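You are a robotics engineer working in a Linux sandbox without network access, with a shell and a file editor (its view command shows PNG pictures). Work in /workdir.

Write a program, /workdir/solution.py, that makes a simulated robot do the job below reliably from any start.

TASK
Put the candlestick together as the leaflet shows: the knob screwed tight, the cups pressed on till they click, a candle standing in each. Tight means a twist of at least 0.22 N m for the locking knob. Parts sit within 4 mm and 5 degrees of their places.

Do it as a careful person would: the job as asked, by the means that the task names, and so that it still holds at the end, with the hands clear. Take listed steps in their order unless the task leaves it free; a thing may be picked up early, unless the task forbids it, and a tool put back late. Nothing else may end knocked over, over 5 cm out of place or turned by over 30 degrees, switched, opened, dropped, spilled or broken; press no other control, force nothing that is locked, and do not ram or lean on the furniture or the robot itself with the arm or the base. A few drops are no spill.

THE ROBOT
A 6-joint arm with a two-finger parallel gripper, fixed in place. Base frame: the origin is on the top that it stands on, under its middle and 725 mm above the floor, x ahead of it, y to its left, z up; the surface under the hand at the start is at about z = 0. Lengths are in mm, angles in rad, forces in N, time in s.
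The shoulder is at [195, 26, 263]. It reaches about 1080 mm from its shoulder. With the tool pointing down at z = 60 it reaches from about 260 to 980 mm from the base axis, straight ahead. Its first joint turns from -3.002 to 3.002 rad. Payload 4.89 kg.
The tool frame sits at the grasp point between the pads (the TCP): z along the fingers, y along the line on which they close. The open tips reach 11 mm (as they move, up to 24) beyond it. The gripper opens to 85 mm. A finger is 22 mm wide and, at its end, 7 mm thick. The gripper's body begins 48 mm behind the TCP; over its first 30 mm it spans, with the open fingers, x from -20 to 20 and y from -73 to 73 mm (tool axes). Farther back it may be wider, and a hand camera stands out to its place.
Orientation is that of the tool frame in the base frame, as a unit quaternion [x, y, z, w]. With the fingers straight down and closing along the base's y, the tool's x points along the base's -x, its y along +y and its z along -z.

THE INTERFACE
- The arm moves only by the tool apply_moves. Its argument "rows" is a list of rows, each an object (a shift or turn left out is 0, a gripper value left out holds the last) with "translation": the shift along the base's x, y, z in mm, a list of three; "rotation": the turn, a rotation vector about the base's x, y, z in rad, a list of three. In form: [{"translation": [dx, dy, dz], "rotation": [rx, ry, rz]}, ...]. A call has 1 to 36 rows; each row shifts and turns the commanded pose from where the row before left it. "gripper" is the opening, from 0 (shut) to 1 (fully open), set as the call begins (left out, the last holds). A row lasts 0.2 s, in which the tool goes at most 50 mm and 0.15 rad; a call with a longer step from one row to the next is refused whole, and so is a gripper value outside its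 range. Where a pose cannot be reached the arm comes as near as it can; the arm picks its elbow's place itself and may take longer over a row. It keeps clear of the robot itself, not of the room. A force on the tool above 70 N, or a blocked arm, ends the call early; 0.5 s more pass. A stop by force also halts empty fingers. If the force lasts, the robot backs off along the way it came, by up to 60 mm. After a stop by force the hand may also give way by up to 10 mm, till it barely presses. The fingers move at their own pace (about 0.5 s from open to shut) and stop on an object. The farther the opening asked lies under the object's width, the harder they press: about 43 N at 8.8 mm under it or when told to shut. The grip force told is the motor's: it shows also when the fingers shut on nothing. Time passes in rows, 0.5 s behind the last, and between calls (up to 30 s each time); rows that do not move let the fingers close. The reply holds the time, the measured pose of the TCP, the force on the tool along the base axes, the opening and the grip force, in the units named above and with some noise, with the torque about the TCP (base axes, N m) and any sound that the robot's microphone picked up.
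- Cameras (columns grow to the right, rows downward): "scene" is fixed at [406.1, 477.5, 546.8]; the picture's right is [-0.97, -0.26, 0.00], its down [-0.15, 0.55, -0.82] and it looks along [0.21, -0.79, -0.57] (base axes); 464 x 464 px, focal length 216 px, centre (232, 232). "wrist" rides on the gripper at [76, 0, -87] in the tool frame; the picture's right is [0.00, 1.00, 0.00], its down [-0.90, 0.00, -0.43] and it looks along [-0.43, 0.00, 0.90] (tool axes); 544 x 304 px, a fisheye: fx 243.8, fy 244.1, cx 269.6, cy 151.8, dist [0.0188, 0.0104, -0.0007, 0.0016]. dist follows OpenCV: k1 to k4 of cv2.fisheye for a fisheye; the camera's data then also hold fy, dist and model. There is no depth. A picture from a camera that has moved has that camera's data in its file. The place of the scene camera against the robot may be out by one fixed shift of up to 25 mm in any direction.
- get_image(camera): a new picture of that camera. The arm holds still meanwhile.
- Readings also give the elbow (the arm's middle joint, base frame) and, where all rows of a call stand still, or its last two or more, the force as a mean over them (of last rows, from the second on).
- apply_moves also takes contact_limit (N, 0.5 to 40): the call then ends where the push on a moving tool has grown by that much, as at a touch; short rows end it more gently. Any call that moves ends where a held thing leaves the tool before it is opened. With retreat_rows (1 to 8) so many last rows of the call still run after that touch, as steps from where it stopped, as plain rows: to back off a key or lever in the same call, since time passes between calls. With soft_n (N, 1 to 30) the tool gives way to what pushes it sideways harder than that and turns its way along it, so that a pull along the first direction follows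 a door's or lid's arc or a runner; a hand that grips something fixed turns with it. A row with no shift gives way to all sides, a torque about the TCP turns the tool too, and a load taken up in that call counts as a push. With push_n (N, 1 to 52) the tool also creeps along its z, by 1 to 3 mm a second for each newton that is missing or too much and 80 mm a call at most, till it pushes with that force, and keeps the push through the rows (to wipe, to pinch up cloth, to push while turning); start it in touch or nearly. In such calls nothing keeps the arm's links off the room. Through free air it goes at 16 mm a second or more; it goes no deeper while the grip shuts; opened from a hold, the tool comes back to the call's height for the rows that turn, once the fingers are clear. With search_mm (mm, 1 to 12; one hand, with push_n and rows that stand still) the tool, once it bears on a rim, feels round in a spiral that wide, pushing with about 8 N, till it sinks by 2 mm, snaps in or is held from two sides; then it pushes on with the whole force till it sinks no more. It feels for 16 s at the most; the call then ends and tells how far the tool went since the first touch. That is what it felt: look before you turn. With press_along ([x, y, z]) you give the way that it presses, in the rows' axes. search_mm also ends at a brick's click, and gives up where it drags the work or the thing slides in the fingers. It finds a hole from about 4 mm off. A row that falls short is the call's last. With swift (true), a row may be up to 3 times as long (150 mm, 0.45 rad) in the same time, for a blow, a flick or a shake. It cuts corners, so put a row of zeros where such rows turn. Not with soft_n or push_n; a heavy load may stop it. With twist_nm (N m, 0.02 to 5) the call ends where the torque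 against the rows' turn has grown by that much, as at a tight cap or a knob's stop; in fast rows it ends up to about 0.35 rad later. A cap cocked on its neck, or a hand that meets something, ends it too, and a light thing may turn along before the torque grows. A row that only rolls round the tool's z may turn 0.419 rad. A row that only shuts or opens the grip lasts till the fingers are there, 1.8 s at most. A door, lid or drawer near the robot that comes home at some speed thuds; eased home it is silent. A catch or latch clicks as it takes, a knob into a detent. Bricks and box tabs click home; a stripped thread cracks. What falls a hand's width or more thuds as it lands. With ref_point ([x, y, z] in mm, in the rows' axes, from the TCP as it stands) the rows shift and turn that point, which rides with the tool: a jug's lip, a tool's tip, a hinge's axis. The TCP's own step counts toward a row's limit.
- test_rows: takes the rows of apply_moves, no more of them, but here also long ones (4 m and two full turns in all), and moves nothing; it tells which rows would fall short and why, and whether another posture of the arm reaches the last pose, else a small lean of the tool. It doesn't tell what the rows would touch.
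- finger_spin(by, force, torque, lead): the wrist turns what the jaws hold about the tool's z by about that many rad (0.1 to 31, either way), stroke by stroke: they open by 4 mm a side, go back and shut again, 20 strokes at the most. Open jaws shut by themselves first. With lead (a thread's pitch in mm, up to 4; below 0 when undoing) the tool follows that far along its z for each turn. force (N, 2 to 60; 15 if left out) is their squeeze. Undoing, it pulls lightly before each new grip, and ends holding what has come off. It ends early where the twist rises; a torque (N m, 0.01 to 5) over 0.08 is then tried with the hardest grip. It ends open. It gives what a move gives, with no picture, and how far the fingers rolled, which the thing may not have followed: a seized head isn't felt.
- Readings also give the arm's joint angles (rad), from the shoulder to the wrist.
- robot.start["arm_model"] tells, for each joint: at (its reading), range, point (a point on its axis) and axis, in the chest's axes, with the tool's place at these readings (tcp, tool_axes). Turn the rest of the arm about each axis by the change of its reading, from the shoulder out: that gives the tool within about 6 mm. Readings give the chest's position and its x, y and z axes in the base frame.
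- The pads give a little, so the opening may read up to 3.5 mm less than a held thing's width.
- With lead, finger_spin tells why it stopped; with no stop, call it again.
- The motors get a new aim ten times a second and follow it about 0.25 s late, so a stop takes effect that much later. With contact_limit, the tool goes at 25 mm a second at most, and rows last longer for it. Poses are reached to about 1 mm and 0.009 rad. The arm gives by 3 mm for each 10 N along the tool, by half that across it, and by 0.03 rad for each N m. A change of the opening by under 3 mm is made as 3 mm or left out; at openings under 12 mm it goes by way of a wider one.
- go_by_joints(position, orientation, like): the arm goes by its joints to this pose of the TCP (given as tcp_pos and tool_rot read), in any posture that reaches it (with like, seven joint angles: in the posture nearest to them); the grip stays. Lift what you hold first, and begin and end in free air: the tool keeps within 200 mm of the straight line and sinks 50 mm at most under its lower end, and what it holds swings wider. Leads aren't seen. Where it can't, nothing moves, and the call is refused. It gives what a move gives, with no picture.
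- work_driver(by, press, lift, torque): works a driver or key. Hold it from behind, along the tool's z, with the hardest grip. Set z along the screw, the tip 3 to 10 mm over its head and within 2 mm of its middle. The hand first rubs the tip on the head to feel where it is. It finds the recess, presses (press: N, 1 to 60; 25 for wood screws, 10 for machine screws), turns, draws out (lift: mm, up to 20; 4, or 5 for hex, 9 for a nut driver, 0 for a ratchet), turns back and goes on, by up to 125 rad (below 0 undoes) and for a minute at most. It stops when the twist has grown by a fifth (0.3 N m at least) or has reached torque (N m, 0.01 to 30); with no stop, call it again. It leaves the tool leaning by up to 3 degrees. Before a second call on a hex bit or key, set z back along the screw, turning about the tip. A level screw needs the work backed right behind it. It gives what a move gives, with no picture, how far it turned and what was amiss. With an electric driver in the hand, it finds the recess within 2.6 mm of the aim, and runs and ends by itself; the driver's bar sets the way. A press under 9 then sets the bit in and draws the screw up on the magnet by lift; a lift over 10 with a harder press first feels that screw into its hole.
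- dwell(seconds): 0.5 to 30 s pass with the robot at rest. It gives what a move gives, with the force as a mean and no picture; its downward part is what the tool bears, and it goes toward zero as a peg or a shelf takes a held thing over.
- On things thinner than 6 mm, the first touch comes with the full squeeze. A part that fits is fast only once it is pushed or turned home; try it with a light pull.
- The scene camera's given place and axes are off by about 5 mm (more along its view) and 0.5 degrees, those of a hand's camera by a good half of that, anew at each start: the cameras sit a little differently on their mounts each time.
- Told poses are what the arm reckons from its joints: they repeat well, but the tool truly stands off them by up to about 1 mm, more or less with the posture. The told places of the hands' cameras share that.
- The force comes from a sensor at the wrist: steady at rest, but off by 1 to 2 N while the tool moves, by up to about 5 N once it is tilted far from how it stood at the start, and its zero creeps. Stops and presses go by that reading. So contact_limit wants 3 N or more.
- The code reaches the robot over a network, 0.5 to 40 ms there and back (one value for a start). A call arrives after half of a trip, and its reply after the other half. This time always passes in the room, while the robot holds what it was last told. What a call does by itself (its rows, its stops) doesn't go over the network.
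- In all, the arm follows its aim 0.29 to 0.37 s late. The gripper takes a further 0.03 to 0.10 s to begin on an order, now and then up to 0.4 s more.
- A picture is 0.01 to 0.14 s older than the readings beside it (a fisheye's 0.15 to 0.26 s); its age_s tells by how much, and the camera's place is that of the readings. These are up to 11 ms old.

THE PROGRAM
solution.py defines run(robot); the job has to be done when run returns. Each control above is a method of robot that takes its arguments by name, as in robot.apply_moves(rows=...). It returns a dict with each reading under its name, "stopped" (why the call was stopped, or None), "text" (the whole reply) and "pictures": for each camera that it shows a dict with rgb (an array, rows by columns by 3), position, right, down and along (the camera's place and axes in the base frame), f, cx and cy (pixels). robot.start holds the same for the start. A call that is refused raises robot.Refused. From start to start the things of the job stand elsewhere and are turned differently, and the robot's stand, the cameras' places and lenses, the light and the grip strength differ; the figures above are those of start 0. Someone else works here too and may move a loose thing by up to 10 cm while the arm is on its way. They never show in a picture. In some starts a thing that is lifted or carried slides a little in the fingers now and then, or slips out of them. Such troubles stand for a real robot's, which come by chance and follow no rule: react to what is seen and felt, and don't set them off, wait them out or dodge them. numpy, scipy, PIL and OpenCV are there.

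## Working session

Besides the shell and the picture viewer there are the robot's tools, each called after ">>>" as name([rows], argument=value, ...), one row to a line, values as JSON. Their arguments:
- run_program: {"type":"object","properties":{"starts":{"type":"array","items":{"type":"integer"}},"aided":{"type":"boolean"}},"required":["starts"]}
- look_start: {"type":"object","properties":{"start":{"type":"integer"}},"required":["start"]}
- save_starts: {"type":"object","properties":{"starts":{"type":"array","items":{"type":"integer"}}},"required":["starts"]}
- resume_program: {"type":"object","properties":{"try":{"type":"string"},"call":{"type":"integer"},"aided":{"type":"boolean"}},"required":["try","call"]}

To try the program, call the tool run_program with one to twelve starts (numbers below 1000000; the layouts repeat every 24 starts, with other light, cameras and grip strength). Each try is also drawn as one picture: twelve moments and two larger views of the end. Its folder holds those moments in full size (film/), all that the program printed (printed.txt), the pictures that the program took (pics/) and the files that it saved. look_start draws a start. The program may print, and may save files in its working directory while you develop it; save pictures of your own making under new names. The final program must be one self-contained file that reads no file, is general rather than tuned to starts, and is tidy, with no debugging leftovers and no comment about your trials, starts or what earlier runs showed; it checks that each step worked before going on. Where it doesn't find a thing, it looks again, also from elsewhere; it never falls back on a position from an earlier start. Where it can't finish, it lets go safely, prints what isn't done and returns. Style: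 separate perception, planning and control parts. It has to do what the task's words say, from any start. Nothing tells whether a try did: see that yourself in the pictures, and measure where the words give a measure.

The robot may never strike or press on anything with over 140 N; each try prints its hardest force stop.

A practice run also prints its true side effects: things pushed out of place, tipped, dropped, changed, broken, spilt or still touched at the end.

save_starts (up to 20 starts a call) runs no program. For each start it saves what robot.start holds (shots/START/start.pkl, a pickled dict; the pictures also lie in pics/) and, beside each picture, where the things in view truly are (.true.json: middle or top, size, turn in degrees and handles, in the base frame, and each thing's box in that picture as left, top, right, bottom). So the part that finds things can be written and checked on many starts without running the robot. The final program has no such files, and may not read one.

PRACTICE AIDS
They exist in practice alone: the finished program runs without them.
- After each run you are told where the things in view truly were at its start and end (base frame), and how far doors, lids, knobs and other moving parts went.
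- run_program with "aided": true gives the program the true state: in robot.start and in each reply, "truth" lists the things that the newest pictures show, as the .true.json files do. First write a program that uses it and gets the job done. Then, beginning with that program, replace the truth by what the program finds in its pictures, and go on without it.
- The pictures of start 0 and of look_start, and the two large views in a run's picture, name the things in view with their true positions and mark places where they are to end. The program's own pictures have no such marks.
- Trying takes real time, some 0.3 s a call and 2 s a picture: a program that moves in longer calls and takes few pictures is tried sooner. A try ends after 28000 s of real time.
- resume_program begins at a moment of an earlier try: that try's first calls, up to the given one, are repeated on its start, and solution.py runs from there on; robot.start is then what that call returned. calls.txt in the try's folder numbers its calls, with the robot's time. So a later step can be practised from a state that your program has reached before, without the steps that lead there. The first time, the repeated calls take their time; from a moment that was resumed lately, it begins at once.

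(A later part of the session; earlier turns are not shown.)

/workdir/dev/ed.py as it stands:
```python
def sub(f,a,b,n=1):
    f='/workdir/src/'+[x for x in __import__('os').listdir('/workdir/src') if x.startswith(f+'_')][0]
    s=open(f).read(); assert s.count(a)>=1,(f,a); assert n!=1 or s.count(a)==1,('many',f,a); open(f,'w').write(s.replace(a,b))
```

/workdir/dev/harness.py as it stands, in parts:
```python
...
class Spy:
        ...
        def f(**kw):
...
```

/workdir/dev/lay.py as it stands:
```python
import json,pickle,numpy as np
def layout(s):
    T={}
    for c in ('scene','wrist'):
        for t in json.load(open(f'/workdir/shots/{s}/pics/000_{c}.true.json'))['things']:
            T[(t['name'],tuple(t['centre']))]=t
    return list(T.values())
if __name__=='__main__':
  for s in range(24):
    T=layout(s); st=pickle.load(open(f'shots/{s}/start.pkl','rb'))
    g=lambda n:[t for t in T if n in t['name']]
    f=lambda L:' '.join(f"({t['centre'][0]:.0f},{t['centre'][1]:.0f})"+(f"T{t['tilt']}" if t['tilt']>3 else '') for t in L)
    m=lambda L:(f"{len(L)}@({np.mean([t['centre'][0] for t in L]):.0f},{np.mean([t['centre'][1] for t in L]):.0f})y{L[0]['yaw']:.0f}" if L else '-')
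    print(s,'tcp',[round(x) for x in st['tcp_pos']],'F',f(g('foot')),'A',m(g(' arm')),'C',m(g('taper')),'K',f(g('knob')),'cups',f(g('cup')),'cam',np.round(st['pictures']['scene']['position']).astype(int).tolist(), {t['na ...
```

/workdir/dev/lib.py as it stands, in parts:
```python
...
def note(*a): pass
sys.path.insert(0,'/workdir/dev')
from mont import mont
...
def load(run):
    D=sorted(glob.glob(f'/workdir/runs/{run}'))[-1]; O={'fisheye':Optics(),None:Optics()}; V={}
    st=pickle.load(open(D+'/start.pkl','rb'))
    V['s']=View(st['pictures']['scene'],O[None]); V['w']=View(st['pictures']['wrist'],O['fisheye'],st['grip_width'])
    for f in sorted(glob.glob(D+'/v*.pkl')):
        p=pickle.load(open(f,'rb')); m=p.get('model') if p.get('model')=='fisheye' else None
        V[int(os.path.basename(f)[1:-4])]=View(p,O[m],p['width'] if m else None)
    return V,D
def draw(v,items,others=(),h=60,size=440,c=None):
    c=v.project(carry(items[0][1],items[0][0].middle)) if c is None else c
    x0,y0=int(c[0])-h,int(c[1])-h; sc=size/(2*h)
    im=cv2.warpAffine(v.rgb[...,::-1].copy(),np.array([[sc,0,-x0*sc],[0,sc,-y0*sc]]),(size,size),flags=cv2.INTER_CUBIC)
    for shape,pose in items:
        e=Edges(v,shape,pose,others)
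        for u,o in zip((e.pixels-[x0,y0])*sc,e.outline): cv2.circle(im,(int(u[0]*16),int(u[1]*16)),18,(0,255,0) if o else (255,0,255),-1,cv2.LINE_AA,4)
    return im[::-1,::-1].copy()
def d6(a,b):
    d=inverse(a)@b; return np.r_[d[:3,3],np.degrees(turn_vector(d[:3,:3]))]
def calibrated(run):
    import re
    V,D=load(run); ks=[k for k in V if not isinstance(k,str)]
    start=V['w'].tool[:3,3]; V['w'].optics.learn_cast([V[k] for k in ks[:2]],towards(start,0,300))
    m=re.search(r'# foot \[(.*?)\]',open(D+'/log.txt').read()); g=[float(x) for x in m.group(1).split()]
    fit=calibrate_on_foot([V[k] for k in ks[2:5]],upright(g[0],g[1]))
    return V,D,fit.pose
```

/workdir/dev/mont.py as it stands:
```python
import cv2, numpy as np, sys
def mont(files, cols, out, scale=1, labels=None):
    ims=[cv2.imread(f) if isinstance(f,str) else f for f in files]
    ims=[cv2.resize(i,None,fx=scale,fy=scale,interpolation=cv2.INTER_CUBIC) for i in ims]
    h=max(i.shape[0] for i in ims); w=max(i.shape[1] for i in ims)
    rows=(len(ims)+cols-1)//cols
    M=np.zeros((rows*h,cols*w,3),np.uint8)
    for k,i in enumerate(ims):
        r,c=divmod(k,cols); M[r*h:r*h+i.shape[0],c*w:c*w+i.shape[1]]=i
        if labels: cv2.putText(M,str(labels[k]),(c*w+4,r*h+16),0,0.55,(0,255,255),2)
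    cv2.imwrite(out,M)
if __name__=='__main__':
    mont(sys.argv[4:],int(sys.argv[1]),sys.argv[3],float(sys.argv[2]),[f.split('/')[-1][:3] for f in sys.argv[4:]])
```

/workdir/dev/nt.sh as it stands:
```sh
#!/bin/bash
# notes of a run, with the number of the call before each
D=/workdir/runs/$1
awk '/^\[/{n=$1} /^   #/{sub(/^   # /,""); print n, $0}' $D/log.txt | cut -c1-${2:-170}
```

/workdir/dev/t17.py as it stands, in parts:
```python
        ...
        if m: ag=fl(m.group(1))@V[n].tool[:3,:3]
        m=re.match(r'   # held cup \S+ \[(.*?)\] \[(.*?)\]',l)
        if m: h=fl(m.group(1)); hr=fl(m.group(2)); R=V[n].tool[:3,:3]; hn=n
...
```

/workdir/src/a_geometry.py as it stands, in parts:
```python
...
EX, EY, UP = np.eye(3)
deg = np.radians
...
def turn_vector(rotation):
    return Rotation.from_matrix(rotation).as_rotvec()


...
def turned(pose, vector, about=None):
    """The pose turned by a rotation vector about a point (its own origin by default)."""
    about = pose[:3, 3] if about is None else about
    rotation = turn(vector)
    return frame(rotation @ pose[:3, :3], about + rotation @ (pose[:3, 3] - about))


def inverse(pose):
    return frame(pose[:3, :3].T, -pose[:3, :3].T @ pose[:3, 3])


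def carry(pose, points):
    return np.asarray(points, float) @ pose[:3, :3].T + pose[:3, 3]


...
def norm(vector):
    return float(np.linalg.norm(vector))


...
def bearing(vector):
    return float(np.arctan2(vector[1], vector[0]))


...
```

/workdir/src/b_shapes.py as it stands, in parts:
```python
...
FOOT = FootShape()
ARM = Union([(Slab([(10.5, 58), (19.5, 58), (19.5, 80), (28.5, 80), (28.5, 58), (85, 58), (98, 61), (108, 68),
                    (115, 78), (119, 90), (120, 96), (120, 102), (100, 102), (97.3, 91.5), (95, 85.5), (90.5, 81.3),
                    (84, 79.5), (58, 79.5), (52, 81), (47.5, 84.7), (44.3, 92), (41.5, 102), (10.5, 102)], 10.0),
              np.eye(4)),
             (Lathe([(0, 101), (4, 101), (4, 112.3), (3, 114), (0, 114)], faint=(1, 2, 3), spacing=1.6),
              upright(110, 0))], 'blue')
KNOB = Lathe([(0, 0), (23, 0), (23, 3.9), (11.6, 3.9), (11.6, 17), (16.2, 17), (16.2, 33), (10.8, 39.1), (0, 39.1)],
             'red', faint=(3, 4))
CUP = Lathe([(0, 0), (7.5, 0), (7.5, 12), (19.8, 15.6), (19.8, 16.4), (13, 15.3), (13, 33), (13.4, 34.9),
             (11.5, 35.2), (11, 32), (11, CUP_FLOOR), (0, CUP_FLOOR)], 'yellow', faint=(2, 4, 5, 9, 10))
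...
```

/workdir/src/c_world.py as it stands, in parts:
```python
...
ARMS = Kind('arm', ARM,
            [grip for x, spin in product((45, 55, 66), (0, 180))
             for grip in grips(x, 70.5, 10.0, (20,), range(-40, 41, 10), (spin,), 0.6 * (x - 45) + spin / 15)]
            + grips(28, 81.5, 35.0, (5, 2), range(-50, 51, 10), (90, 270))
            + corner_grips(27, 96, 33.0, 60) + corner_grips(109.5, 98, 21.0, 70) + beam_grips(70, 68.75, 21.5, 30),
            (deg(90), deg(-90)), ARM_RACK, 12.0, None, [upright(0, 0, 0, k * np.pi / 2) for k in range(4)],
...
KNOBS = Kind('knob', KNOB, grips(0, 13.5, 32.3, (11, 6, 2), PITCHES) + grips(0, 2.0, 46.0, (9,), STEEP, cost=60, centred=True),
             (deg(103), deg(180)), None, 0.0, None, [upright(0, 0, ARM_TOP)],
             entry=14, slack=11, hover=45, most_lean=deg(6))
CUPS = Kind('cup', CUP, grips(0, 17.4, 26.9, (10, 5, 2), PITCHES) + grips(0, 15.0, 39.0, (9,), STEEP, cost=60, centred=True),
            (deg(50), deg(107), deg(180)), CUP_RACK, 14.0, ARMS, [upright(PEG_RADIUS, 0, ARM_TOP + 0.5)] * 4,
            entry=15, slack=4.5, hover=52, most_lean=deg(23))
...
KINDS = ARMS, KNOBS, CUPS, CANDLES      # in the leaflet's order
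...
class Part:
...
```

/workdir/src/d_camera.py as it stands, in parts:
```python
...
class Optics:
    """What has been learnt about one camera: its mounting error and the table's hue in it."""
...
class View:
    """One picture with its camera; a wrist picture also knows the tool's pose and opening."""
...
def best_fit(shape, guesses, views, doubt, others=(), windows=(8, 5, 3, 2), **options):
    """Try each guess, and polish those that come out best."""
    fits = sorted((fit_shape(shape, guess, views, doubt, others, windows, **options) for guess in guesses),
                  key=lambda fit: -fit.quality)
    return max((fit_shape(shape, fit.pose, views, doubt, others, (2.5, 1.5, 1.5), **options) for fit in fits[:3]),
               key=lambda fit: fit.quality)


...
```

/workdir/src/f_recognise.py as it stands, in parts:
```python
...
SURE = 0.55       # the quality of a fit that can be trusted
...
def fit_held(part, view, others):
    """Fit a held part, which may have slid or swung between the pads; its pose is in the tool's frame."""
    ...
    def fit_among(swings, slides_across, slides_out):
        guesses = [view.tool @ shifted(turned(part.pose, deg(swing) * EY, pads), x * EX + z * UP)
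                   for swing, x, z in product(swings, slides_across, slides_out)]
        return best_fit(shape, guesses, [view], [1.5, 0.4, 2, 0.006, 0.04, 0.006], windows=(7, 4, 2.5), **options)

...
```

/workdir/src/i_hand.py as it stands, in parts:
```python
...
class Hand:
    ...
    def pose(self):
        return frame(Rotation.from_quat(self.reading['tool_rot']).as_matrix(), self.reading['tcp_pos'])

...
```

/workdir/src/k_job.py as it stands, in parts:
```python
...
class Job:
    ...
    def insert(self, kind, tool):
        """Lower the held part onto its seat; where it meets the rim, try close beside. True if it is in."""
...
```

```bash
cd /workdir; cat > /tmp/e.py <<'E'
import sys; sys.path.insert(0,'/workdir/dev')
from ed import sub
sub('f','''    fit = fit_among((0, -7, 7), (0,), (0, 5))
    if fit.quality < SURE:
        wider = fit_among((0, -10, 10, -20, 20, -30, 30), (0, -5, 5), (0, 6, 12))
        fit = max(fit, wider, key=lambda fit: fit.quality)
''','''    fit = fit_among((0, -7, 7), (0,), (0,))
    if fit.quality < 0.85:
        wider = fit_among(range(-45, 46, 9), (0, -5, 5), (0, 6, 12, 18))
        fit = wider if wider.quality > fit.quality + 0.04 else fit
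''')
sub('f','''windows=(7, 4, 2.5), **options)''','''windows=(7, 4, 2.5, 1.5), **options)''')
E
python3 /tmp/e.py; cat > /tmp/t7.py <<'E'
import sys; sys.path.insert(0,'/workdir/dev')
from lib import *
K={k.name:k for k in KINDS}
for run in sys.argv[1:]:
    V,D,foot=calibrated(run); n=0; fam=None
    for l in open(D+'/log.txt'):
        if l.startswith('['): n=int(l[1:l.index(']')])
        m=re.match(r'   # pick (\w+) \((.*?)\)',l)
        if m:
            k=K[m.group(1)]; fam=m.group(2).split()
            g=[g for g in k.grips if [str(x) if not isinstance(x,float) else f'{x:.2f}' for x in g.family]==fam][0]
        if l.startswith('   # held') and fam:
            part=Part(k,inverse(g.pose)); t0=time.time(); f=fit_held(part,V[n],[]); fam=None
            print(run,n,k.name,g.family[1:3],round(f.quality,2),(carry(f.pose,k.shape.middle)-part.middle).round(1),np.degrees(turn_vector(f.pose[:3,:3]@part.pose[:3,:3].T))[1].round(1),'| was',l[10+len(k.name):].strip(),round(time.time()-t0))
E
(python3 /tmp/t7.py 019_start2 019_start7 017_start100 > /tmp/o1 &  python3 /tmp/t7.py 018_start13 017_start102 017_start107 > /tmp/o2; wait); cat /tmp/o1 /tmp/o2
```

```text
019_start2 31 arm (20, 0) 0.91 [-0.6 -0.1  0.7] 2.2 | was 0.91 [-0.4 -0.1 1.0] [0.0 2.2 0.2] 0
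019_start2 45 arm (20, 0) 0.9 [-0.4  0.1 -0.1] 0.0 | was 0.90 [-0.9 0.1 0.2] [0.1 0.0 -0.0] 0
019_start2 60 arm (20, 0) 0.81 [-2.8  0.2 19.8] 29.5 | was 0.63 [-0.7 -0.5 8.9] [0.2 -5.3 0.6] 3
019_start2 424 arm (-55, 90) 0.59 [-1.3  0.8  6.6] -0.4 | was 0.58 [-2.1 0.7 6.5] [-1.9 -0.4 1.6] 4
019_start2 437 arm (20, 0) 0.93 [ 0.1  0.1 -0.5] 0.0 | was 0.93 [-0.1 0.1 -0.7] [0.2 0.0 0.0] 0
019_start2 477 arm (-45, 270) 0.55 [-10.5   0.7  12.7] 1.8 | was 0.50 [-11.5 -0.2 14.4] [0.6 0.1 -1.7] 5
019_start2 516 arm (20, 0) 0.84 [-0.1 -0.1  2.1] 3.5 | was 0.85 [-0.2 -0.0 2.7] [0.2 3.9 0.2] 3
019_start2 570 knob (11, 0) 0.77 [0.1 0.1 2.4] 0.3 | was 0.73 [-0.1 0.1 2.1] [0.2 0.4 0.0] 3
019_start2 621 cup (10, 0) 0.81 [-1.6  0.3  0.6] -2.2 | was 0.82 [-1.7 0.3 0.7] [0.1 -2.0 0.0] 3
019_start2 688 cup (10, 0) 0.89 [-0.6  0.1 -0.3] -0.9 | was 0.85 [0.3 0.1 -0.3] [0.1 -0.8 0.0] 0
019_start2 702 cup (10, 0) 0.92 [0.5 0.1 0. ] -1.7 | was 0.90 [0.1 0.0 -0.4] [0.0 -2.0 -0.0] 0
019_start2 719 cup (10, 0) 0.82 [-1.8  0.1  2. ] -3.0 | was 0.88 [-1.2 0.1 2.0] [0.0 -2.9 0.0] 3
019_start2 735 candle (20, 0) 0.88 [ 0.1  0.1 -0.5] 0.3 | was 0.90 [0.3 0.1 -0.5] [-0.4 -0.1 -0.0] 0
019_start2 749 candle (20, 0) 0.83 [-0.3  0.1  0.1] -0.4 | was 0.82 [-0.0 0.1 0.8] [-0.1 -0.1 0.0] 2
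019_start2 763 candle (20, 0) 0.88 [ 0.3  0.  -0.6] 0.4 | was 0.87 [0.2 0.0 -0.4] [0.1 0.2 -0.0] 0
019_start2 777 candle (20, 0) 0.86 [ 0.3  0.1 -1.1] -0.5 | was 0.85 [0.7 0.1 -0.7] [0.2 -0.4 -0.0] 0
019_start7 60 arm (5, -10) 0.71 [-0.1  0.8  1.2] 0.1 | was 0.73 [-0.3 0.8 0.6] [-0.1 0.1 -0.2] 4
019_start7 73 arm (20, 0) 0.94 [-0.9  0.4  0.3] 0.2 | was 0.94 [-1.1 0.4 -0.2] [0.3 0.2 -0.2] 0
019_start7 117 arm (20, 0) 0.89 [ 0.7  0.4 -0.7] -0.3 | was 0.90 [-0.4 0.4 -0.6] [0.2 -0.2 -0.2] 0
019_start7 131 arm (20, 0) 0.9 [-0.9  0.3 -0.8] 0.4 | was 0.90 [-0.7 0.4 -0.6] [-0.1 0.4 -0.2] 0
019_start7 174 arm (20, 0) 0.83 [-0.6 -0.  -0.3] 0.6 | was 0.83 [-1.1 0.0 -0.3] [0.0 0.6 0.2] 3
019_start7 188 knob (11, 0) 0.79 [ 0.5  0.2 -0.6] 0.7 | was 0.82 [0.7 0.2 -0.3] [-0.0 0.6 0.0] 3
019_start7 239 cup (10, 10) 0.79 [-1.   0.2  0. ] -0.9 | was 0.76 [-1.0 0.2 0.4] [0.1 -0.9 -0.0] 3
019_start7 254 cup (10, 0) 0.91 [-0.2  0.2 -0.3] -1.2 | was 0.86 [-0.0 0.2 -0.5] [0.1 -1.0 0.0] 0
019_start7 268 cup (10, 0) 0.82 [-0.8  0.2 -0.5] -1.4 | was 0.84 [-0.6 0.2 -0.3] [0.0 -1.6 -0.0] 3
019_start7 283 cup (10, 0) 0.8 [-1.3  0.3 -0.5] -1.9 | was 0.82 [-2.0 0.3 0.0] [0.1 -1.9 -0.0] 3
019_start7 321 candle (20, 0) 0.88 [-1.2  0.1 -0.1] 0.0 | was 0.85 [-0.4 0.2 -0.1] [-0.1 0.1 -0.0] 0
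019_start7 335 candle (20, 0) 0.88 [-0.2  0.2  0.4] 0.1 | was 0.85 [-0.6 0.2 0.1] [0.3 0.2 -0.0] 0
019_start7 349 candle (20, 0) 0.88 [-0.1  0.2  0.8] 0.4 | was 0.90 [-0.7 0.2 0.2] [0.1 0.5 0.0] 0
019_start7 366 candle (20, 0) 0.88 [-0.5  0.2 -0.5] -0.0 | was 0.88 [-0.5 0.2 -0.1] [-0.1 -0.1 0.0] 0
017_start100 31 arm (20, 0) 0.9 [ 1.  -0.1 -0.3] -0.2 | was 0.90 [0.3 -0.1 -0.5] [0.5 -0.2 0.0] 0
017_start100 45 arm (20, 0) 0.83 [ 0.2 -0.  -1.3] -0.9 | was 0.84 [0.1 -0.1 -1.0] [0.5 -1.0 0.1] 3
017_start100 59 arm (20, 0) 0.78 [ 0.2 -0.   1.1] 2.1 | was 0.78 [-1.0 -0.0 1.9] [0.4 2.3 -0.0] 3
017_start100 74 arm (20, 0) 0.84 [-0.7 -0.1 -1.7] -0.6 | was 0.84 [-0.7 -0.1 -1.1] [0.0 -0.6 0.2] 4
017_start100 89 knob (11, 0) 0.75 [-0.   0.2 -0.2] 0.8 | was 0.73 [-0.3 0.2 -0.4] [-0.2 0.4 0.0] 3
017_start100 149 cup (9, -100) 0.64 [-2.2  0.1  2.5] 0.4 | was 0.65 [-2.2 0.1 2.0] [0.1 0.6 -0.4] 3
017_start100 175 cup (5, 20) 0.74 [-2.1  0.   2. ] -6.3 | was 0.68 [-1.7 -0.0 3.6] [-0.0 -3.3 0.0] 3
017_start100 202 cup (10, 0) 0.75 [-1.9  0.1  0.4] -1.6 | was 0.80 [-1.3 0.1 0.3] [0.0 -1.8 0.0] 3
017_start100 217 cup (10, 10) 0.74 [-3.5  0.2  1. ] -2.1 | was 0.73 [-2.7 0.1 0.4] [-0.1 -2.3 0.0] 3
017_start100 241 cup (10, 0) 0.88 [-0.8 -0.1 -0.1] -2.0 | was 0.88 [-0.7 -0.1 -0.1] [-0.0 -1.8 0.0] 0
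017_start100 265 cup (10, 10) 0.76 [-3.3 -0.1  1.7] -2.2 | was 0.72 [-3.2 -0.1 1.1] [0.0 -2.1 0.0] 3
017_start100 292 cup (10, 10) 0.81 [-2.8  0.1  0.5] -2.7 | was 0.80 [-3.0 0.1 0.7] [0.0 -2.6 -0.0] 3
017_start100 317 candle (20, 0) 0.85 [-0.7  0.1  1.1] 1.1 | was 0.83 [-0.0 0.1 0.3] [0.3 0.2 0.0] 0
017_start100 331 candle (20, 0) 0.8 [-0.9  0.1  0.3] 0.0 | was 0.80 [-0.2 0.1 -0.1] [-0.0 -0.2 0.0] 2
017_start100 345 candle (20, 0) 0.88 [-1.   0.   0.9] 1.6 | was 0.86 [-1.5 0.0 1.0] [0.3 1.5 0.0] 0
017_start100 359 candle (20, -20) 0.75 [-3.3 -0.7 13. ] 5.0 | was 0.67 [-0.4 0.2 4.3] [0.2 -2.7 0.1] 2
018_start13 31 arm (20, -10) 0.91 [ 0.1 -0.1 -1.1] 0.0 | was 0.91 [-0.8 -0.1 -1.2] [0.0 0.0 -0.1] 0
018_start13 45 arm (20, -10) 0.92 [-0.1 -0.3 -0.8] 0.1 | was 0.92 [-1.1 -0.2 -0.3] [-0.0 0.1 0.1] 0
018_start13 59 arm (20, -10) 0.82 [-0.6 -0.4  0.1] 0.4 | was 0.82 [-1.0 -0.4 0.0] [0.1 0.4 0.3] 3
018_start13 73 arm (20, 0) 0.8 [-1.7 -0.3  1.8] 1.1 | was 0.79 [-1.1 -0.3 0.4] [-0.1 0.3 0.2] 3
018_start13 112 knob (11, 0) 0.75 [ 0.1 -0.1 -0.6] 0.3 | was 0.74 [-0.4 -0.1 -0.4] [0.1 0.4 -0.0] 3
018_start13 163 cup (5, -10) 0.71 [-0.7 -0.1 -0.8] -2.6 | was 0.68 [-0.7 -0.2 -0.4] [0.0 -1.7 0.0] 3
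018_start13 268 cup (10, -50) 0.89 [ 1.1 -0.1 -3.4] 3.6 | was 0.87 [0.8 -0.1 -2.6] [-0.0 3.5 -0.1] 0
018_start13 281 cup (10, 0) 0.88 [-0.9 -0.1 -0.3] -1.9 | was 0.87 [-1.7 -0.1 -0.0] [-0.1 -2.1 -0.0] 0
018_start13 330 cup (10, 20) 0.69 [-0.9 -0.1  1.9] -4.9 | was 0.65 [-1.1 -0.0 1.1] [-0.4 -3.7 0.1] 3
018_start13 402 cup (5, 50) 0.7 [-0.5 -0.1  3. ] 2.6 | was 0.69 [0.1 -0.1 2.9] [0.1 2.8 -0.2] 3
018_start13 415 cup (10, 0) 0.79 [-0.1 -0.1 -0.6] -0.6 | was 0.79 [-0.2 -0.2 -0.5] [-0.1 -0.6 -0.0] 3
018_start13 429 candle (20, 0) 0.85 [ 0.1 -0.1 -0.4] -0.4 | was 0.90 [0.2 -0.1 -0.7] [-0.1 -0.2 -0.0] 0
018_start13 443 candle (20, 0) 0.88 [-0.5 -0.2  0. ] -0.3 | was 0.85 [-0.0 -0.2 -1.1] [0.3 -1.2 -0.0] 0
018_start13 493 candle (20, 0) 0.88 [ 0.4 -0.1 -0.4] 0.2 | was 0.87 [0.2 -0.1 -0.9] [-0.2 0.3 0.0] 0
018_start13 528 candle (20, 0) 0.86 [ 1.1 -0.2 -1.4] -0.1 | was 0.85 [1.0 -0.2 -1.2] [0.0 -0.1 -0.0] 0
017_start102 31 arm (20, 0) 0.9 [-0.3 -0.  -0.2] -0.0 | was 0.91 [0.1 -0.0 -0.3] [0.3 -0.0 -0.0] 0
017_start102 45 arm (20, 0) 0.93 [ 0.2 -0.  -0.3] 0.5 | was 0.93 [-0.2 -0.0 -0.0] [0.0 0.5 0.0] 0
017_start102 59 arm (20, 0) 0.93 [-1.1  0.   1. ] 0.3 | was 0.93 [-0.6 0.0 0.5] [0.1 0.3 -0.1] 0
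017_start102 73 arm (20, 0) 0.9 [-0.1  0.   0.4] 1.1 | was 0.88 [-0.5 0.0 0.8] [0.1 1.1 -0.0] 0
017_start102 87 knob (11, 0) 0.79 [-0.8  0.  -0.1] 0.4 | was 0.78 [-0.5 0.1 -0.1] [-0.2 0.4 0.0] 3
017_start102 138 cup (10, 0) 0.91 [-0.8 -0.  -0.6] -1.5 | was 0.85 [-1.0 0.0 0.2] [-0.0 -1.9 0.0] 0
017_start102 165 cup (5, 50) 0.78 [-0.4 -0.1  1.1] 2.1 | was 0.74 [0.4 -0.2 0.9] [-0.2 1.9 0.4] 3
017_start102 178 cup (10, 0) 0.77 [-1.4  0.  -0.8] -0.9 | was 0.85 [-1.1 0.0 0.0] [-0.1 -1.4 0.0] 3
017_start102 193 cup (10, 0) 0.88 [ 0.4  0.1 -0.6] -0.9 | was 0.88 [-0.5 0.1 -0.7] [0.1 -0.7 0.0] 0
017_start102 208 cup (10, -20) 0.86 [ 1.2 -0.  -2.2] -1.2 | was 0.85 [0.5 -0.1 -1.5] [-0.1 -1.6 -0.1] 0
017_start102 222 candle (20, 0) 0.88 [ 0.4  0.1 -0.3] -0.1 | was 0.88 [-0.4 0.1 0.2] [0.1 0.4 -0.0] 0
017_start102 236 candle (20, 0) 0.91 [-0.1  0.  -0.1] 0.4 | was 0.90 [-0.6 0.0 -0.1] [0.3 0.3 -0.0] 0
017_start102 250 candle (20, 0) 0.89 [0.5 0.  0.7] 0.8 | was 0.91 [1.0 -0.0 -1.1] [0.1 -0.3 -0.0] 0
017_start102 264 candle (20, 0) 0.85 [ 1.2  0.  -1.5] -0.1 | was 0.87 [1.1 0.0 -1.2] [0.1 -0.2 -0.0] 0
017_start107 31 arm (20, 0) 0.82 [-1.3  0.1  1.4] 0.7 | was 0.83 [-1.6 0.1 2.8] [0.1 1.0 -0.2] 3
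017_start107 48 arm (20, 0) 0.91 [-0.3 -0.3 -1.1] -0.3 | was 0.91 [-0.7 -0.3 -0.9] [-0.2 -0.3 0.3] 0
017_start107 62 arm (20, 0) 0.9 [-1.4  0.1  1.7] 1.4 | was 0.88 [-1.1 0.1 1.2] [0.3 1.4 -0.3] 0
017_start107 76 arm (20, 0) 0.84 [-1.6  0.1  1.9] 2.2 | was 0.84 [-1.4 0.1 1.4] [0.3 1.6 -0.1] 3
017_start107 90 knob (11, 0) 0.78 [0.2 0.  0.4] 0.3 | was 0.78 [-0.1 0.0 -0.3] [0.0 0.4 -0.0] 3
017_start107 142 cup (10, -10) 0.72 [ 0.8 -0.1  0.1] -1.3 | was 0.79 [0.3 -0.1 -0.2] [-0.0 -1.1 -0.0] 3
017_start107 156 cup (10, 20) 0.69 [-0.4 -0.   0.8] -0.0 | was 0.71 [-1.9 -0.1 1.0] [-0.3 -0.1 0.1] 3
017_start107 176 cup (10, 0) 0.85 [ 1.7 -0.2 -1.9] 0.5 | was 0.82 [0.5 -0.2 -1.4] [0.0 0.6 -0.0] 0
017_start107 191 cup (10, 0) 0.79 [-0.9 -0.1 -0.2] -1.0 | was 0.81 [-1.6 -0.1 0.1] [0.0 -0.9 0.0] 3
017_start107 205 candle (8, -30) 0.8 [-0.6  0.   4.5] 2.2 | was 0.80 [0.5 0.0 1.6] [0.3 2.9 0.1] 2
017_start107 255 candle (20, 0) 0.83 [ 0.5  0.  -0.9] -0.4 | was 0.88 [1.1 0.1 -1.7] [-0.0 -1.0 0.0] 2
017_start107 269 candle (20, 0) 0.88 [ 0.1  0.  -0.5] -0.1 | was 0.90 [0.2 -0.0 -0.7] [-0.1 0.0 -0.0] 0
017_start107 283 candle (20, 0) 0.8 [ 0.2  0.  -1. ] -1.2 | was 0.78 [0.3 0.0 -1.1] [-0.2 -1.1 0.0] 2
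```

```bash
cd /workdir; for r in 018_start13 019_start2 019_start7; do echo $r; dev/nt.sh $r 120 | grep -A4 "held cup" | grep "held cup\|insert\|pushed"; done; dev/nt.sh 019_start2 120 | grep -A40 "\[621\] held" | head -50
```

```text
018_start13
[163] held cup 0.68 [-0.7 -0.2 -0.4] [0.0 -1.7 0.0]
[165] insert cup 7.51 [0.4 0.5] [0.2 -0.5 -0.4]
[166] pushed -1.09 [1.1 0.5] [-0.6 0.3 14.3]
[268] held cup 0.87 [0.8 -0.1 -2.6] [-0.0 3.5 -0.1]
[281] held cup 0.87 [-1.7 -0.1 -0.0] [-0.1 -2.1 -0.0]
[283] insert cup 10.23 [0.3 0.1] [0.3 0.0 -0.6]
[284] pushed 0.43 [0.8 -0.1] [-0.1 -0.8 -0.5]
[330] held cup 0.65 [-1.1 -0.0 1.1] [-0.4 -3.7 0.1]
[332] insert cup 1.08 [-0.6 0.3] [0.1 0.6 2.0]
[402] held cup 0.69 [0.1 -0.1 2.9] [0.1 2.8 -0.2]
[415] held cup 0.79 [-0.2 -0.2 -0.5] [-0.1 -0.6 -0.0]
[417] insert cup 1.86 [0.2 -0.5] [0.3 0.4 1.6]
019_start2
[621] held cup 0.82 [-1.7 0.3 0.7] [0.1 -2.0 0.0]
[623] insert cup 9.93 [0.0 0.0] [-0.1 0.4 2.0]
[624] pushed 8.93 [0.1 -0.7] [-0.3 -0.1 1.6]
[627] insert cup 8.73 [2.6 0.6] [0.1 0.4 2.4]
[653] held cup 0.84 [0.1 -0.0 -0.9] [-0.0 -1.7 0.0]
[671] held cup 0.77 [1.0 -0.2 -0.8] [0.1 1.0 0.0]
[673] insert cup 2.59 [0.2 -0.4] [0.4 -0.1 2.2]
[688] held cup 0.85 [0.3 0.1 -0.3] [0.1 -0.8 0.0]
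[690] insert cup 1.01 [0.8 0.4] [-0.6 -0.1 2.5]
[702] held cup 0.90 [0.1 0.0 -0.4] [0.0 -2.0 -0.0]
[704] insert cup 8.85 [0.3 -0.7] [0.3 -0.8 0.4]
[705] pushed 1.05 [0.2 -0.6] [0.3 0.2 1.4]
[719] held cup 0.88 [-1.2 0.1 2.0] [0.0 -2.9 0.0]
[721] insert cup 7.94 [-0.8 -0.1] [1.1 0.4 0.4]
[722] pushed 0.04 [-0.2 -1.0] [0.0 -0.7 2.1]
019_start7
[239] held cup 0.76 [-1.0 0.2 0.4] [0.1 -0.9 -0.0]
[241] insert cup 8.78 [-0.2 -0.4] [-1.3 0.7 0.0]
[242] pushed 1.28 [-0.3 -0.3] [0.3 0.5 3.2]
[254] held cup 0.86 [-0.0 0.2 -0.5] [0.1 -1.0 0.0]
[256] insert cup 2.17 [-0.1 -0.4] [0.5 -0.1 1.5]
[268] held cup 0.84 [-0.6 0.2 -0.3] [0.0 -1.6 -0.0]
[270] insert cup 8.52 [0.7 -0.2] [-0.7 0.1 0.0]
[271] pushed 0.42 [1.2 -0.5] [0.9 -1.0 2.7]
[283] held cup 0.82 [-2.0 0.3 0.0] [0.1 -1.9 -0.0]
[285] insert cup 10.12 [0.5 -0.1] [0.4 0.2 2.0]
[286] pushed 9.42 [0.9 -0.9] [-0.2 -0.1 3.0]
[289] insert cup 0.02 [2.4 -0.1] [0.1 -0.4 2.0]
[621] held cup 0.82 [-1.7 0.3 0.7] [0.1 -2.0 0.0]
[621] carrier 2 0.82 [-0.2 -0.3 -0.8] [0.0 -0.3 0.0]
[623] insert cup 9.93 [0.0 0.0] [-0.1 0.4 2.0]
[624] pushed 8.93 [0.1 -0.7] [-0.3 -0.1 1.6]
[627] insert cup 8.73 [2.6 0.6] [0.1 0.4 2.4]
[628] pushed 8.63 [2.6 -0.5] [0.0 0.5 2.6]
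[631] insert cup 8.73 [-2.1 -0.3] [-0.2 0.2 1.9]
[632] pushed 8.73 [-2.0 -1.4] [-0.4 0.2 3.1]
[635] insert cup 8.93 [-1.7 1.9] [-0.4 0.3 1.5]
[636] pushed 8.83 [-1.3 1.3] [-0.4 0.2 3.2]
[639] insert cup 8.73 [1.6 -2.6] [-0.2 -0.4 2.2]
[640] pushed 8.53 [1.5 -2.8] [-0.3 0.1 2.8]
[643] insert cup 8.73 [-0.9 -3.1] [-0.2 0.1 2.0]
[644] pushed 8.63 [-0.8 -3.3] [-0.2 0.3 2.9]
[647] insert cup 8.83 [0.9 1.5] [-0.7 0.1 2.4]
[648] pushed 8.93 [1.1 0.6] [-0.3 0.1 3.4]
[653] held cup 0.84 [0.1 -0.0 -0.9] [-0.0 -1.7 0.0]
[653] carrier 2 0.79 [0.1 -0.4 -0.1] [0.4 0.0 3.3]
[668] foot [530.0 -300.0 0.0] 0.93 [531.9 -297.5 -0.2] [-1.1 1.9 6.9]
[671] held cup 0.77 [1.0 -0.2 -0.8] [0.1 1.0 0.0]
[671] carrier 0 0.72 [-0.5 -0.5 -0.7] [-0.6 -0.1 0.0]
[673] insert cup 2.59 [0.2 -0.4] [0.4 -0.1 2.2]
[682] pick cup (0 10 0 None 26.90) 1 0.63 [-0.3 0.0 0.3] [579.7 -129.7 17.3]
[683] at grip [-0.0 -0.8 -0.1]
[688] held cup 0.85 [0.3 0.1 -0.3] [0.1 -0.8 0.0]
[688] carrier 1 0.79 [0.0 -1.6 -0.9] [-0.5 -0.1 -0.2]
[690] insert cup 1.01 [0.8 0.4] [-0.6 -0.1 2.5]
[696] pick cup (0 10 0 None 26.90) 2 0.78 [-0.5 -1.1 0.2] [300.1 -420.8 17.4]
[697] at grip [0.3 0.1 0.6]
[702] held cup 0.90 [0.1 0.0 -0.4] [0.0 -2.0 -0.0]
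[702] carrier 3 0.82 [0.6 0.1 -1.4] [-0.1 -0.9 -0.3]
[704] insert cup 8.85 [0.3 -0.7] [0.3 -0.8 0.4]
[705] pushed 1.05 [0.2 -0.6] [0.3 0.2 1.4]
[713] pick cup (0 10 0 None 26.90) 3 0.81 [-0.6 -0.7 0.5] [169.8 -427.5 17.2]
[714] at grip [-0.1 0.4 0.1]
[719] held cup 0.88 [-1.2 0.1 2.0] [0.0 -2.9 0.0]
[719] carrier 2 0.80 [0.4 -0.2 -0.7] [0.4 -0.4 2.5]
[721] insert cup 7.94 [-0.8 -0.1] [1.1 0.4 0.4]
[722] pushed 0.04 [-0.2 -1.0] [0.0 -0.7 2.1]
[729] pick candle (0 20 0 None 19.80) 8 0.76 [-0.8 -0.2 0.2] [386.8 -337.1 53.8]
[730] at grip [-0.4 0.2 -0.4]
```

```bash
cd /workdir; cat > /tmp/t8.py <<'E'
import sys; sys.path.insert(0,'/workdir/dev')
from lib import *
V,D,foot=calibrated('019_start2')
print(foot[:3,3],np.degrees(bearing(foot[:3,0])))
ims=[]
for n,idx in ((621,2),(653,2),(719,2),(688,1)):
    v=V[n]; p=pickle.load(open(f'{D}/v{n:03d}.pkl','rb'))
    seat=foot@ARMS.seats[idx]; peg=carry(seat,[110,0,114])
    T=sorted([t for t in p['truth'] if t['name'].endswith(' arm')],key=lambda t:norm(np.array(t['centre'])-peg))[0]
    print(n,T['centre'],T['yaw'],'nominal peg',peg,np.degrees(bearing(seat[:3,0])))
    g=[g for g in CUPS.grips if g.family==(0,10,0,None,26.9)][0]
    v.own_parts.append((CUP,v.tool@inverse(g.pose)))
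    others=[(FOOT,foot),(KNOB,foot@KNOBS.seats[0])]
    for a in (-3,-1.5,0,1.5,3):
      for W in ((4,2.5),(10,6,4,2.5)):
        G=turned(seat,deg(a)*UP,carry(seat,[24,0,0]))
        f=best_fit(ARM,[G],[v],[2, 2, 0.5, 0.015, 0.015, 0.03],others,W)
        print('  ',a,W[0],round(f.quality,2),carry(inverse(seat)@f.pose,[110,0,114]),d6(seat,f.pose)[3:])
    ims.append(draw(v,[(ARM,seat)],others,h=100))
mont(ims,2,'/workdir/view/a.png',1.2,[str(i) for i in range(4)])
E
python3 /tmp/t8.py
```

```text
[ 531.75 -297.71   -0.15] 16.17578154953972
621 [468.0, -316.0, 86.0] -164.0 nominal peg [ 426.1  -328.35  113.85] -163.82421845046028
   -3 4 0.81 [109.25  -0.38 113.93] [ 0.06 -0.4   0.02]
   -3 10 0.81 [109.32  -0.31 113.76] [ 0.02 -0.24  0.06]
   -1.5 4 0.82 [109.28  -0.34 113.87] [ 0.05 -0.33  0.05]
   -1.5 10 0.81 [109.34  -0.3  113.78] [ 0.03 -0.22  0.08]
   0 4 0.82 [109.29  -0.34 113.87] [ 0.04 -0.32  0.06]
   0 10 0.82 [109.33  -0.29 113.79] [ 0.04 -0.22  0.09]
   1.5 4 0.82 [109.3   -0.32 113.81] [ 0.05 -0.31  0.06]
   1.5 10 0.82 [109.34  -0.31 113.77] [ 0.05 -0.23  0.09]
   3 4 0.82 [109.27  -0.35 113.92] [ 0.03 -0.41  0.02]
   3 10 0.81 [109.32  -0.32 113.72] [ 0.04 -0.19  0.06]
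653 [469.0, -319.0, 86.0] -160.0 nominal peg [ 426.1  -328.35  113.85] -163.82421845046028
   -3 4 0.35 [109.49  -4.08 113.76] [ 1.31  0.16 -3.05]
   -3 10 0.35 [109.74  -3.56 113.57] [ 3.33  0.75 -2.17]
   -1.5 4 0.33 [109.57  -4.03 114.06] [ 1.33  0.15 -2.9 ]
   -1.5 10 0.79 [109.31   4.94 113.93] [ 0.35 -0.22  3.47]
   0 4 0.82 [109.23   4.88 113.87] [ 0.43 -0.31  3.41]
   0 10 0.81 [109.3    4.95 113.9 ] [ 0.34 -0.3   3.43]
   1.5 4 0.81 [109.32   4.99 113.82] [ 0.29 -0.2   3.45]
   1.5 10 0.81 [109.29   4.96 114.02] [ 0.29 -0.32  3.45]
   3 4 0.81 [109.31   4.98 113.94] [ 0.29 -0.24  3.47]
   3 10 0.8 [109.33   4.97 113.93] [ 0.31 -0.23  3.46]
719 [469.0, -318.0, 86.0] -161.0 nominal peg [ 426.1  -328.35  113.85] -163.82421845046028
   -3 4 0.36 [109.91  -6.02 113.96] [ 2.12  0.55 -4.12]
   -3 10 0.61 [109.68   1.33 113.53] [2.2  0.57 1.16]
   -1.5 4 0.33 [109.87  -3.77 113.76] [ 2.05  0.52 -2.63]
   -1.5 10 0.81 [109.41   3.79 113.97] [ 0.38 -0.35  2.63]
   0 4 0.8 [109.41   3.76 114.02] [ 0.36 -0.38  2.58]
   0 10 0.81 [109.39   3.77 114.04] [ 0.4  -0.44  2.61]
   1.5 4 0.8 [109.39   3.79 114.11] [ 0.36 -0.48  2.61]
   1.5 10 0.82 [109.43   3.81 113.98] [ 0.33 -0.32  2.61]
   3 4 0.81 [109.45   3.82 113.95] [ 0.34 -0.26  2.66]
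   3 10 0.81 [109.38   3.77 114.09] [ 0.36 -0.52  2.58]
688 [513.0, -236.0, 86.0] 106.0 nominal peg [ 501.11 -192.06  113.85] 106.17578154953972
   -3 4 0.79 [109.99  -0.97 113.36] [-0.5  -0.12 -0.11]
   -3 10 0.8 [110.02  -1.04 113.27] [-0.45 -0.06 -0.13]
   -1.5 4 0.78 [110.    -1.   113.32] [-0.49 -0.11 -0.12]
   -1.5 10 0.79 [110.    -1.02 113.34] [-0.49 -0.11 -0.14]
   0 4 0.78 [109.99  -1.01 113.35] [-0.47 -0.14 -0.12]
   0 10 0.77 [109.97  -1.02 113.38] [-0.48 -0.19 -0.12]
   1.5 4 0.79 [109.95  -0.99 113.41] [-0.48 -0.2  -0.11]
   1.5 10 0.79 [109.99  -0.99 113.35] [-0.5  -0.12 -0.12]
   3 4 0.34 [109.86   7.41 113.77] [-1.81  0.05  5.7 ]
   3 10 0.79 [109.95  -1.01 113.4 ] [-0.47 -0.21 -0.1 ]
```

View /workdir/view/a.png

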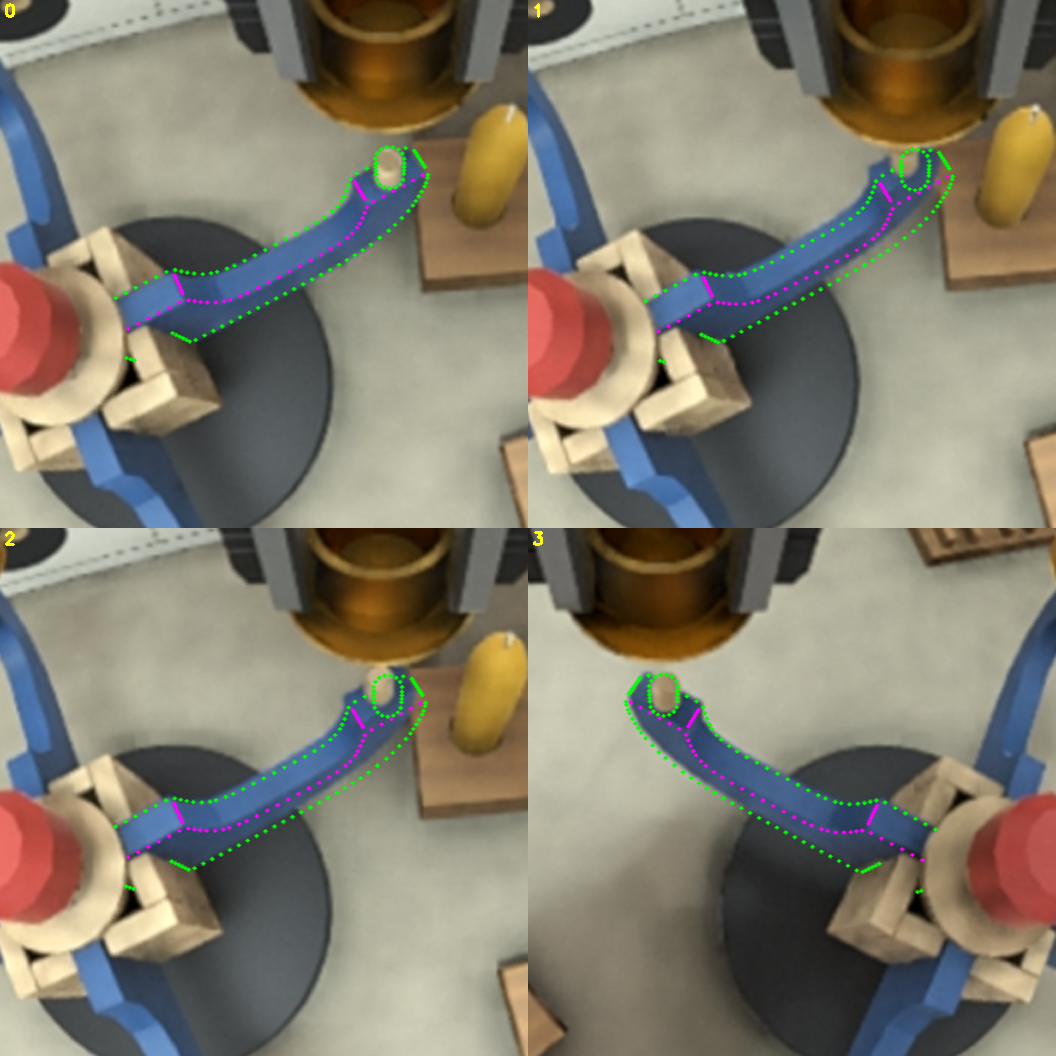

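```bash
cd /workdir; cat > /tmp/t9.py <<'E'
import sys; sys.path.insert(0,'/workdir/dev')
from lib import *
K={k.name:k for k in KINDS}; out=[]
for run in sorted(os.listdir('runs')):
    if run<'013' : continue
    L=open(f'runs/{run}/log.txt').read()
    if '# held cup' not in L: continue
    V,D,foot=calibrated(run); n=0; fam=None
    for l in L.split('\n'):
        if l.startswith('['): n=int(l[1:l.index(']')])
        m=re.match(r'   # pick (\w+) \((.*?)\)',l)
        if m: fam=m.group(2).split() if m.group(1)=='cup' else None
        if l.startswith('   # held cup') and fam:
            G=[g for g in CUPS.grips if [str(x) for x in g.family[:3]]==fam[:3] and g.width<30]; fam=None
            if not G or abs(G[0].family[2])>20: continue
            p=pickle.load(open(f'{D}/v{n:03d}.pkl','rb'))
            T=sorted([t for t in p['truth'] if t['name'].endswith(' cup')],key=lambda t:norm(np.array(t['centre'])-p['tcp']))[0] if p['truth'] else None
            v=V[n]; v._colours=None
            out.append((run,n,p,v.optics.error.copy(),v.optics.cast.copy(),inverse(G[0].pose),G[0].family,T))
pickle.dump(out,open('/tmp/heldcups.pkl','wb')); print(len(out))
E
python3 /tmp/t9.py; cat > /tmp/t10.py <<'E'
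import sys; sys.path.insert(0,'/workdir/dev')
from lib import *
ims=[]
for run,n,p,err,cast,held,fam,T in pickle.load(open('/tmp/heldcups.pkl','rb')):
    o=Optics(); o.error=err; o.cast=cast; v=View(p,o,p['width']); part=Part(CUPS,held)
    f=fit_held(part,v,[]); d=carry(f.pose,CUP.middle)-part.middle
    t=(carry(inverse(v.tool),np.array(T['centre']))-part.middle,T['tilt']) if T else ''
    print(run,n,fam[1:3],round(f.quality,2),d.round(1),np.degrees(turn_vector(f.pose[:3,:3]@held[:3,:3].T))[1].round(1),'mouth',(f.pose[0,3]-held[0,3]).round(1),'truth',t)
    if T and fam[2]==0: ims.append(draw(v,[(CUP,v.tool@f.pose)],h=55))
mont(ims[:9],3,'/workdir/view/a.png',1.1,[str(i) for i in range(9)])
E
python3 /tmp/t10.py
```

```text
Traceback (most recent call last):
  File "/tmp/t9.py", line 6, in <module>
    L=open(f'runs/{run}/log.txt').read()
      ~~~~^^^^^^^^^^^^^^^^^^^^^^^
FileNotFoundError: [Errno 2] No such file or directory: 'runs/016_start4/log.txt'
Traceback (most recent call last):
  File "/tmp/t10.py", line 4, in <module>
    for run,n,p,err,cast,held,fam,T in pickle.load(open('/tmp/heldcups.pkl','rb')):
                                                   ~~~~^^^^^^^^^^^^^^^^^^^^^^^^^^
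FileNotFoundError: [Errno 2] No such file or directory: '/tmp/heldcups.pkl'
```

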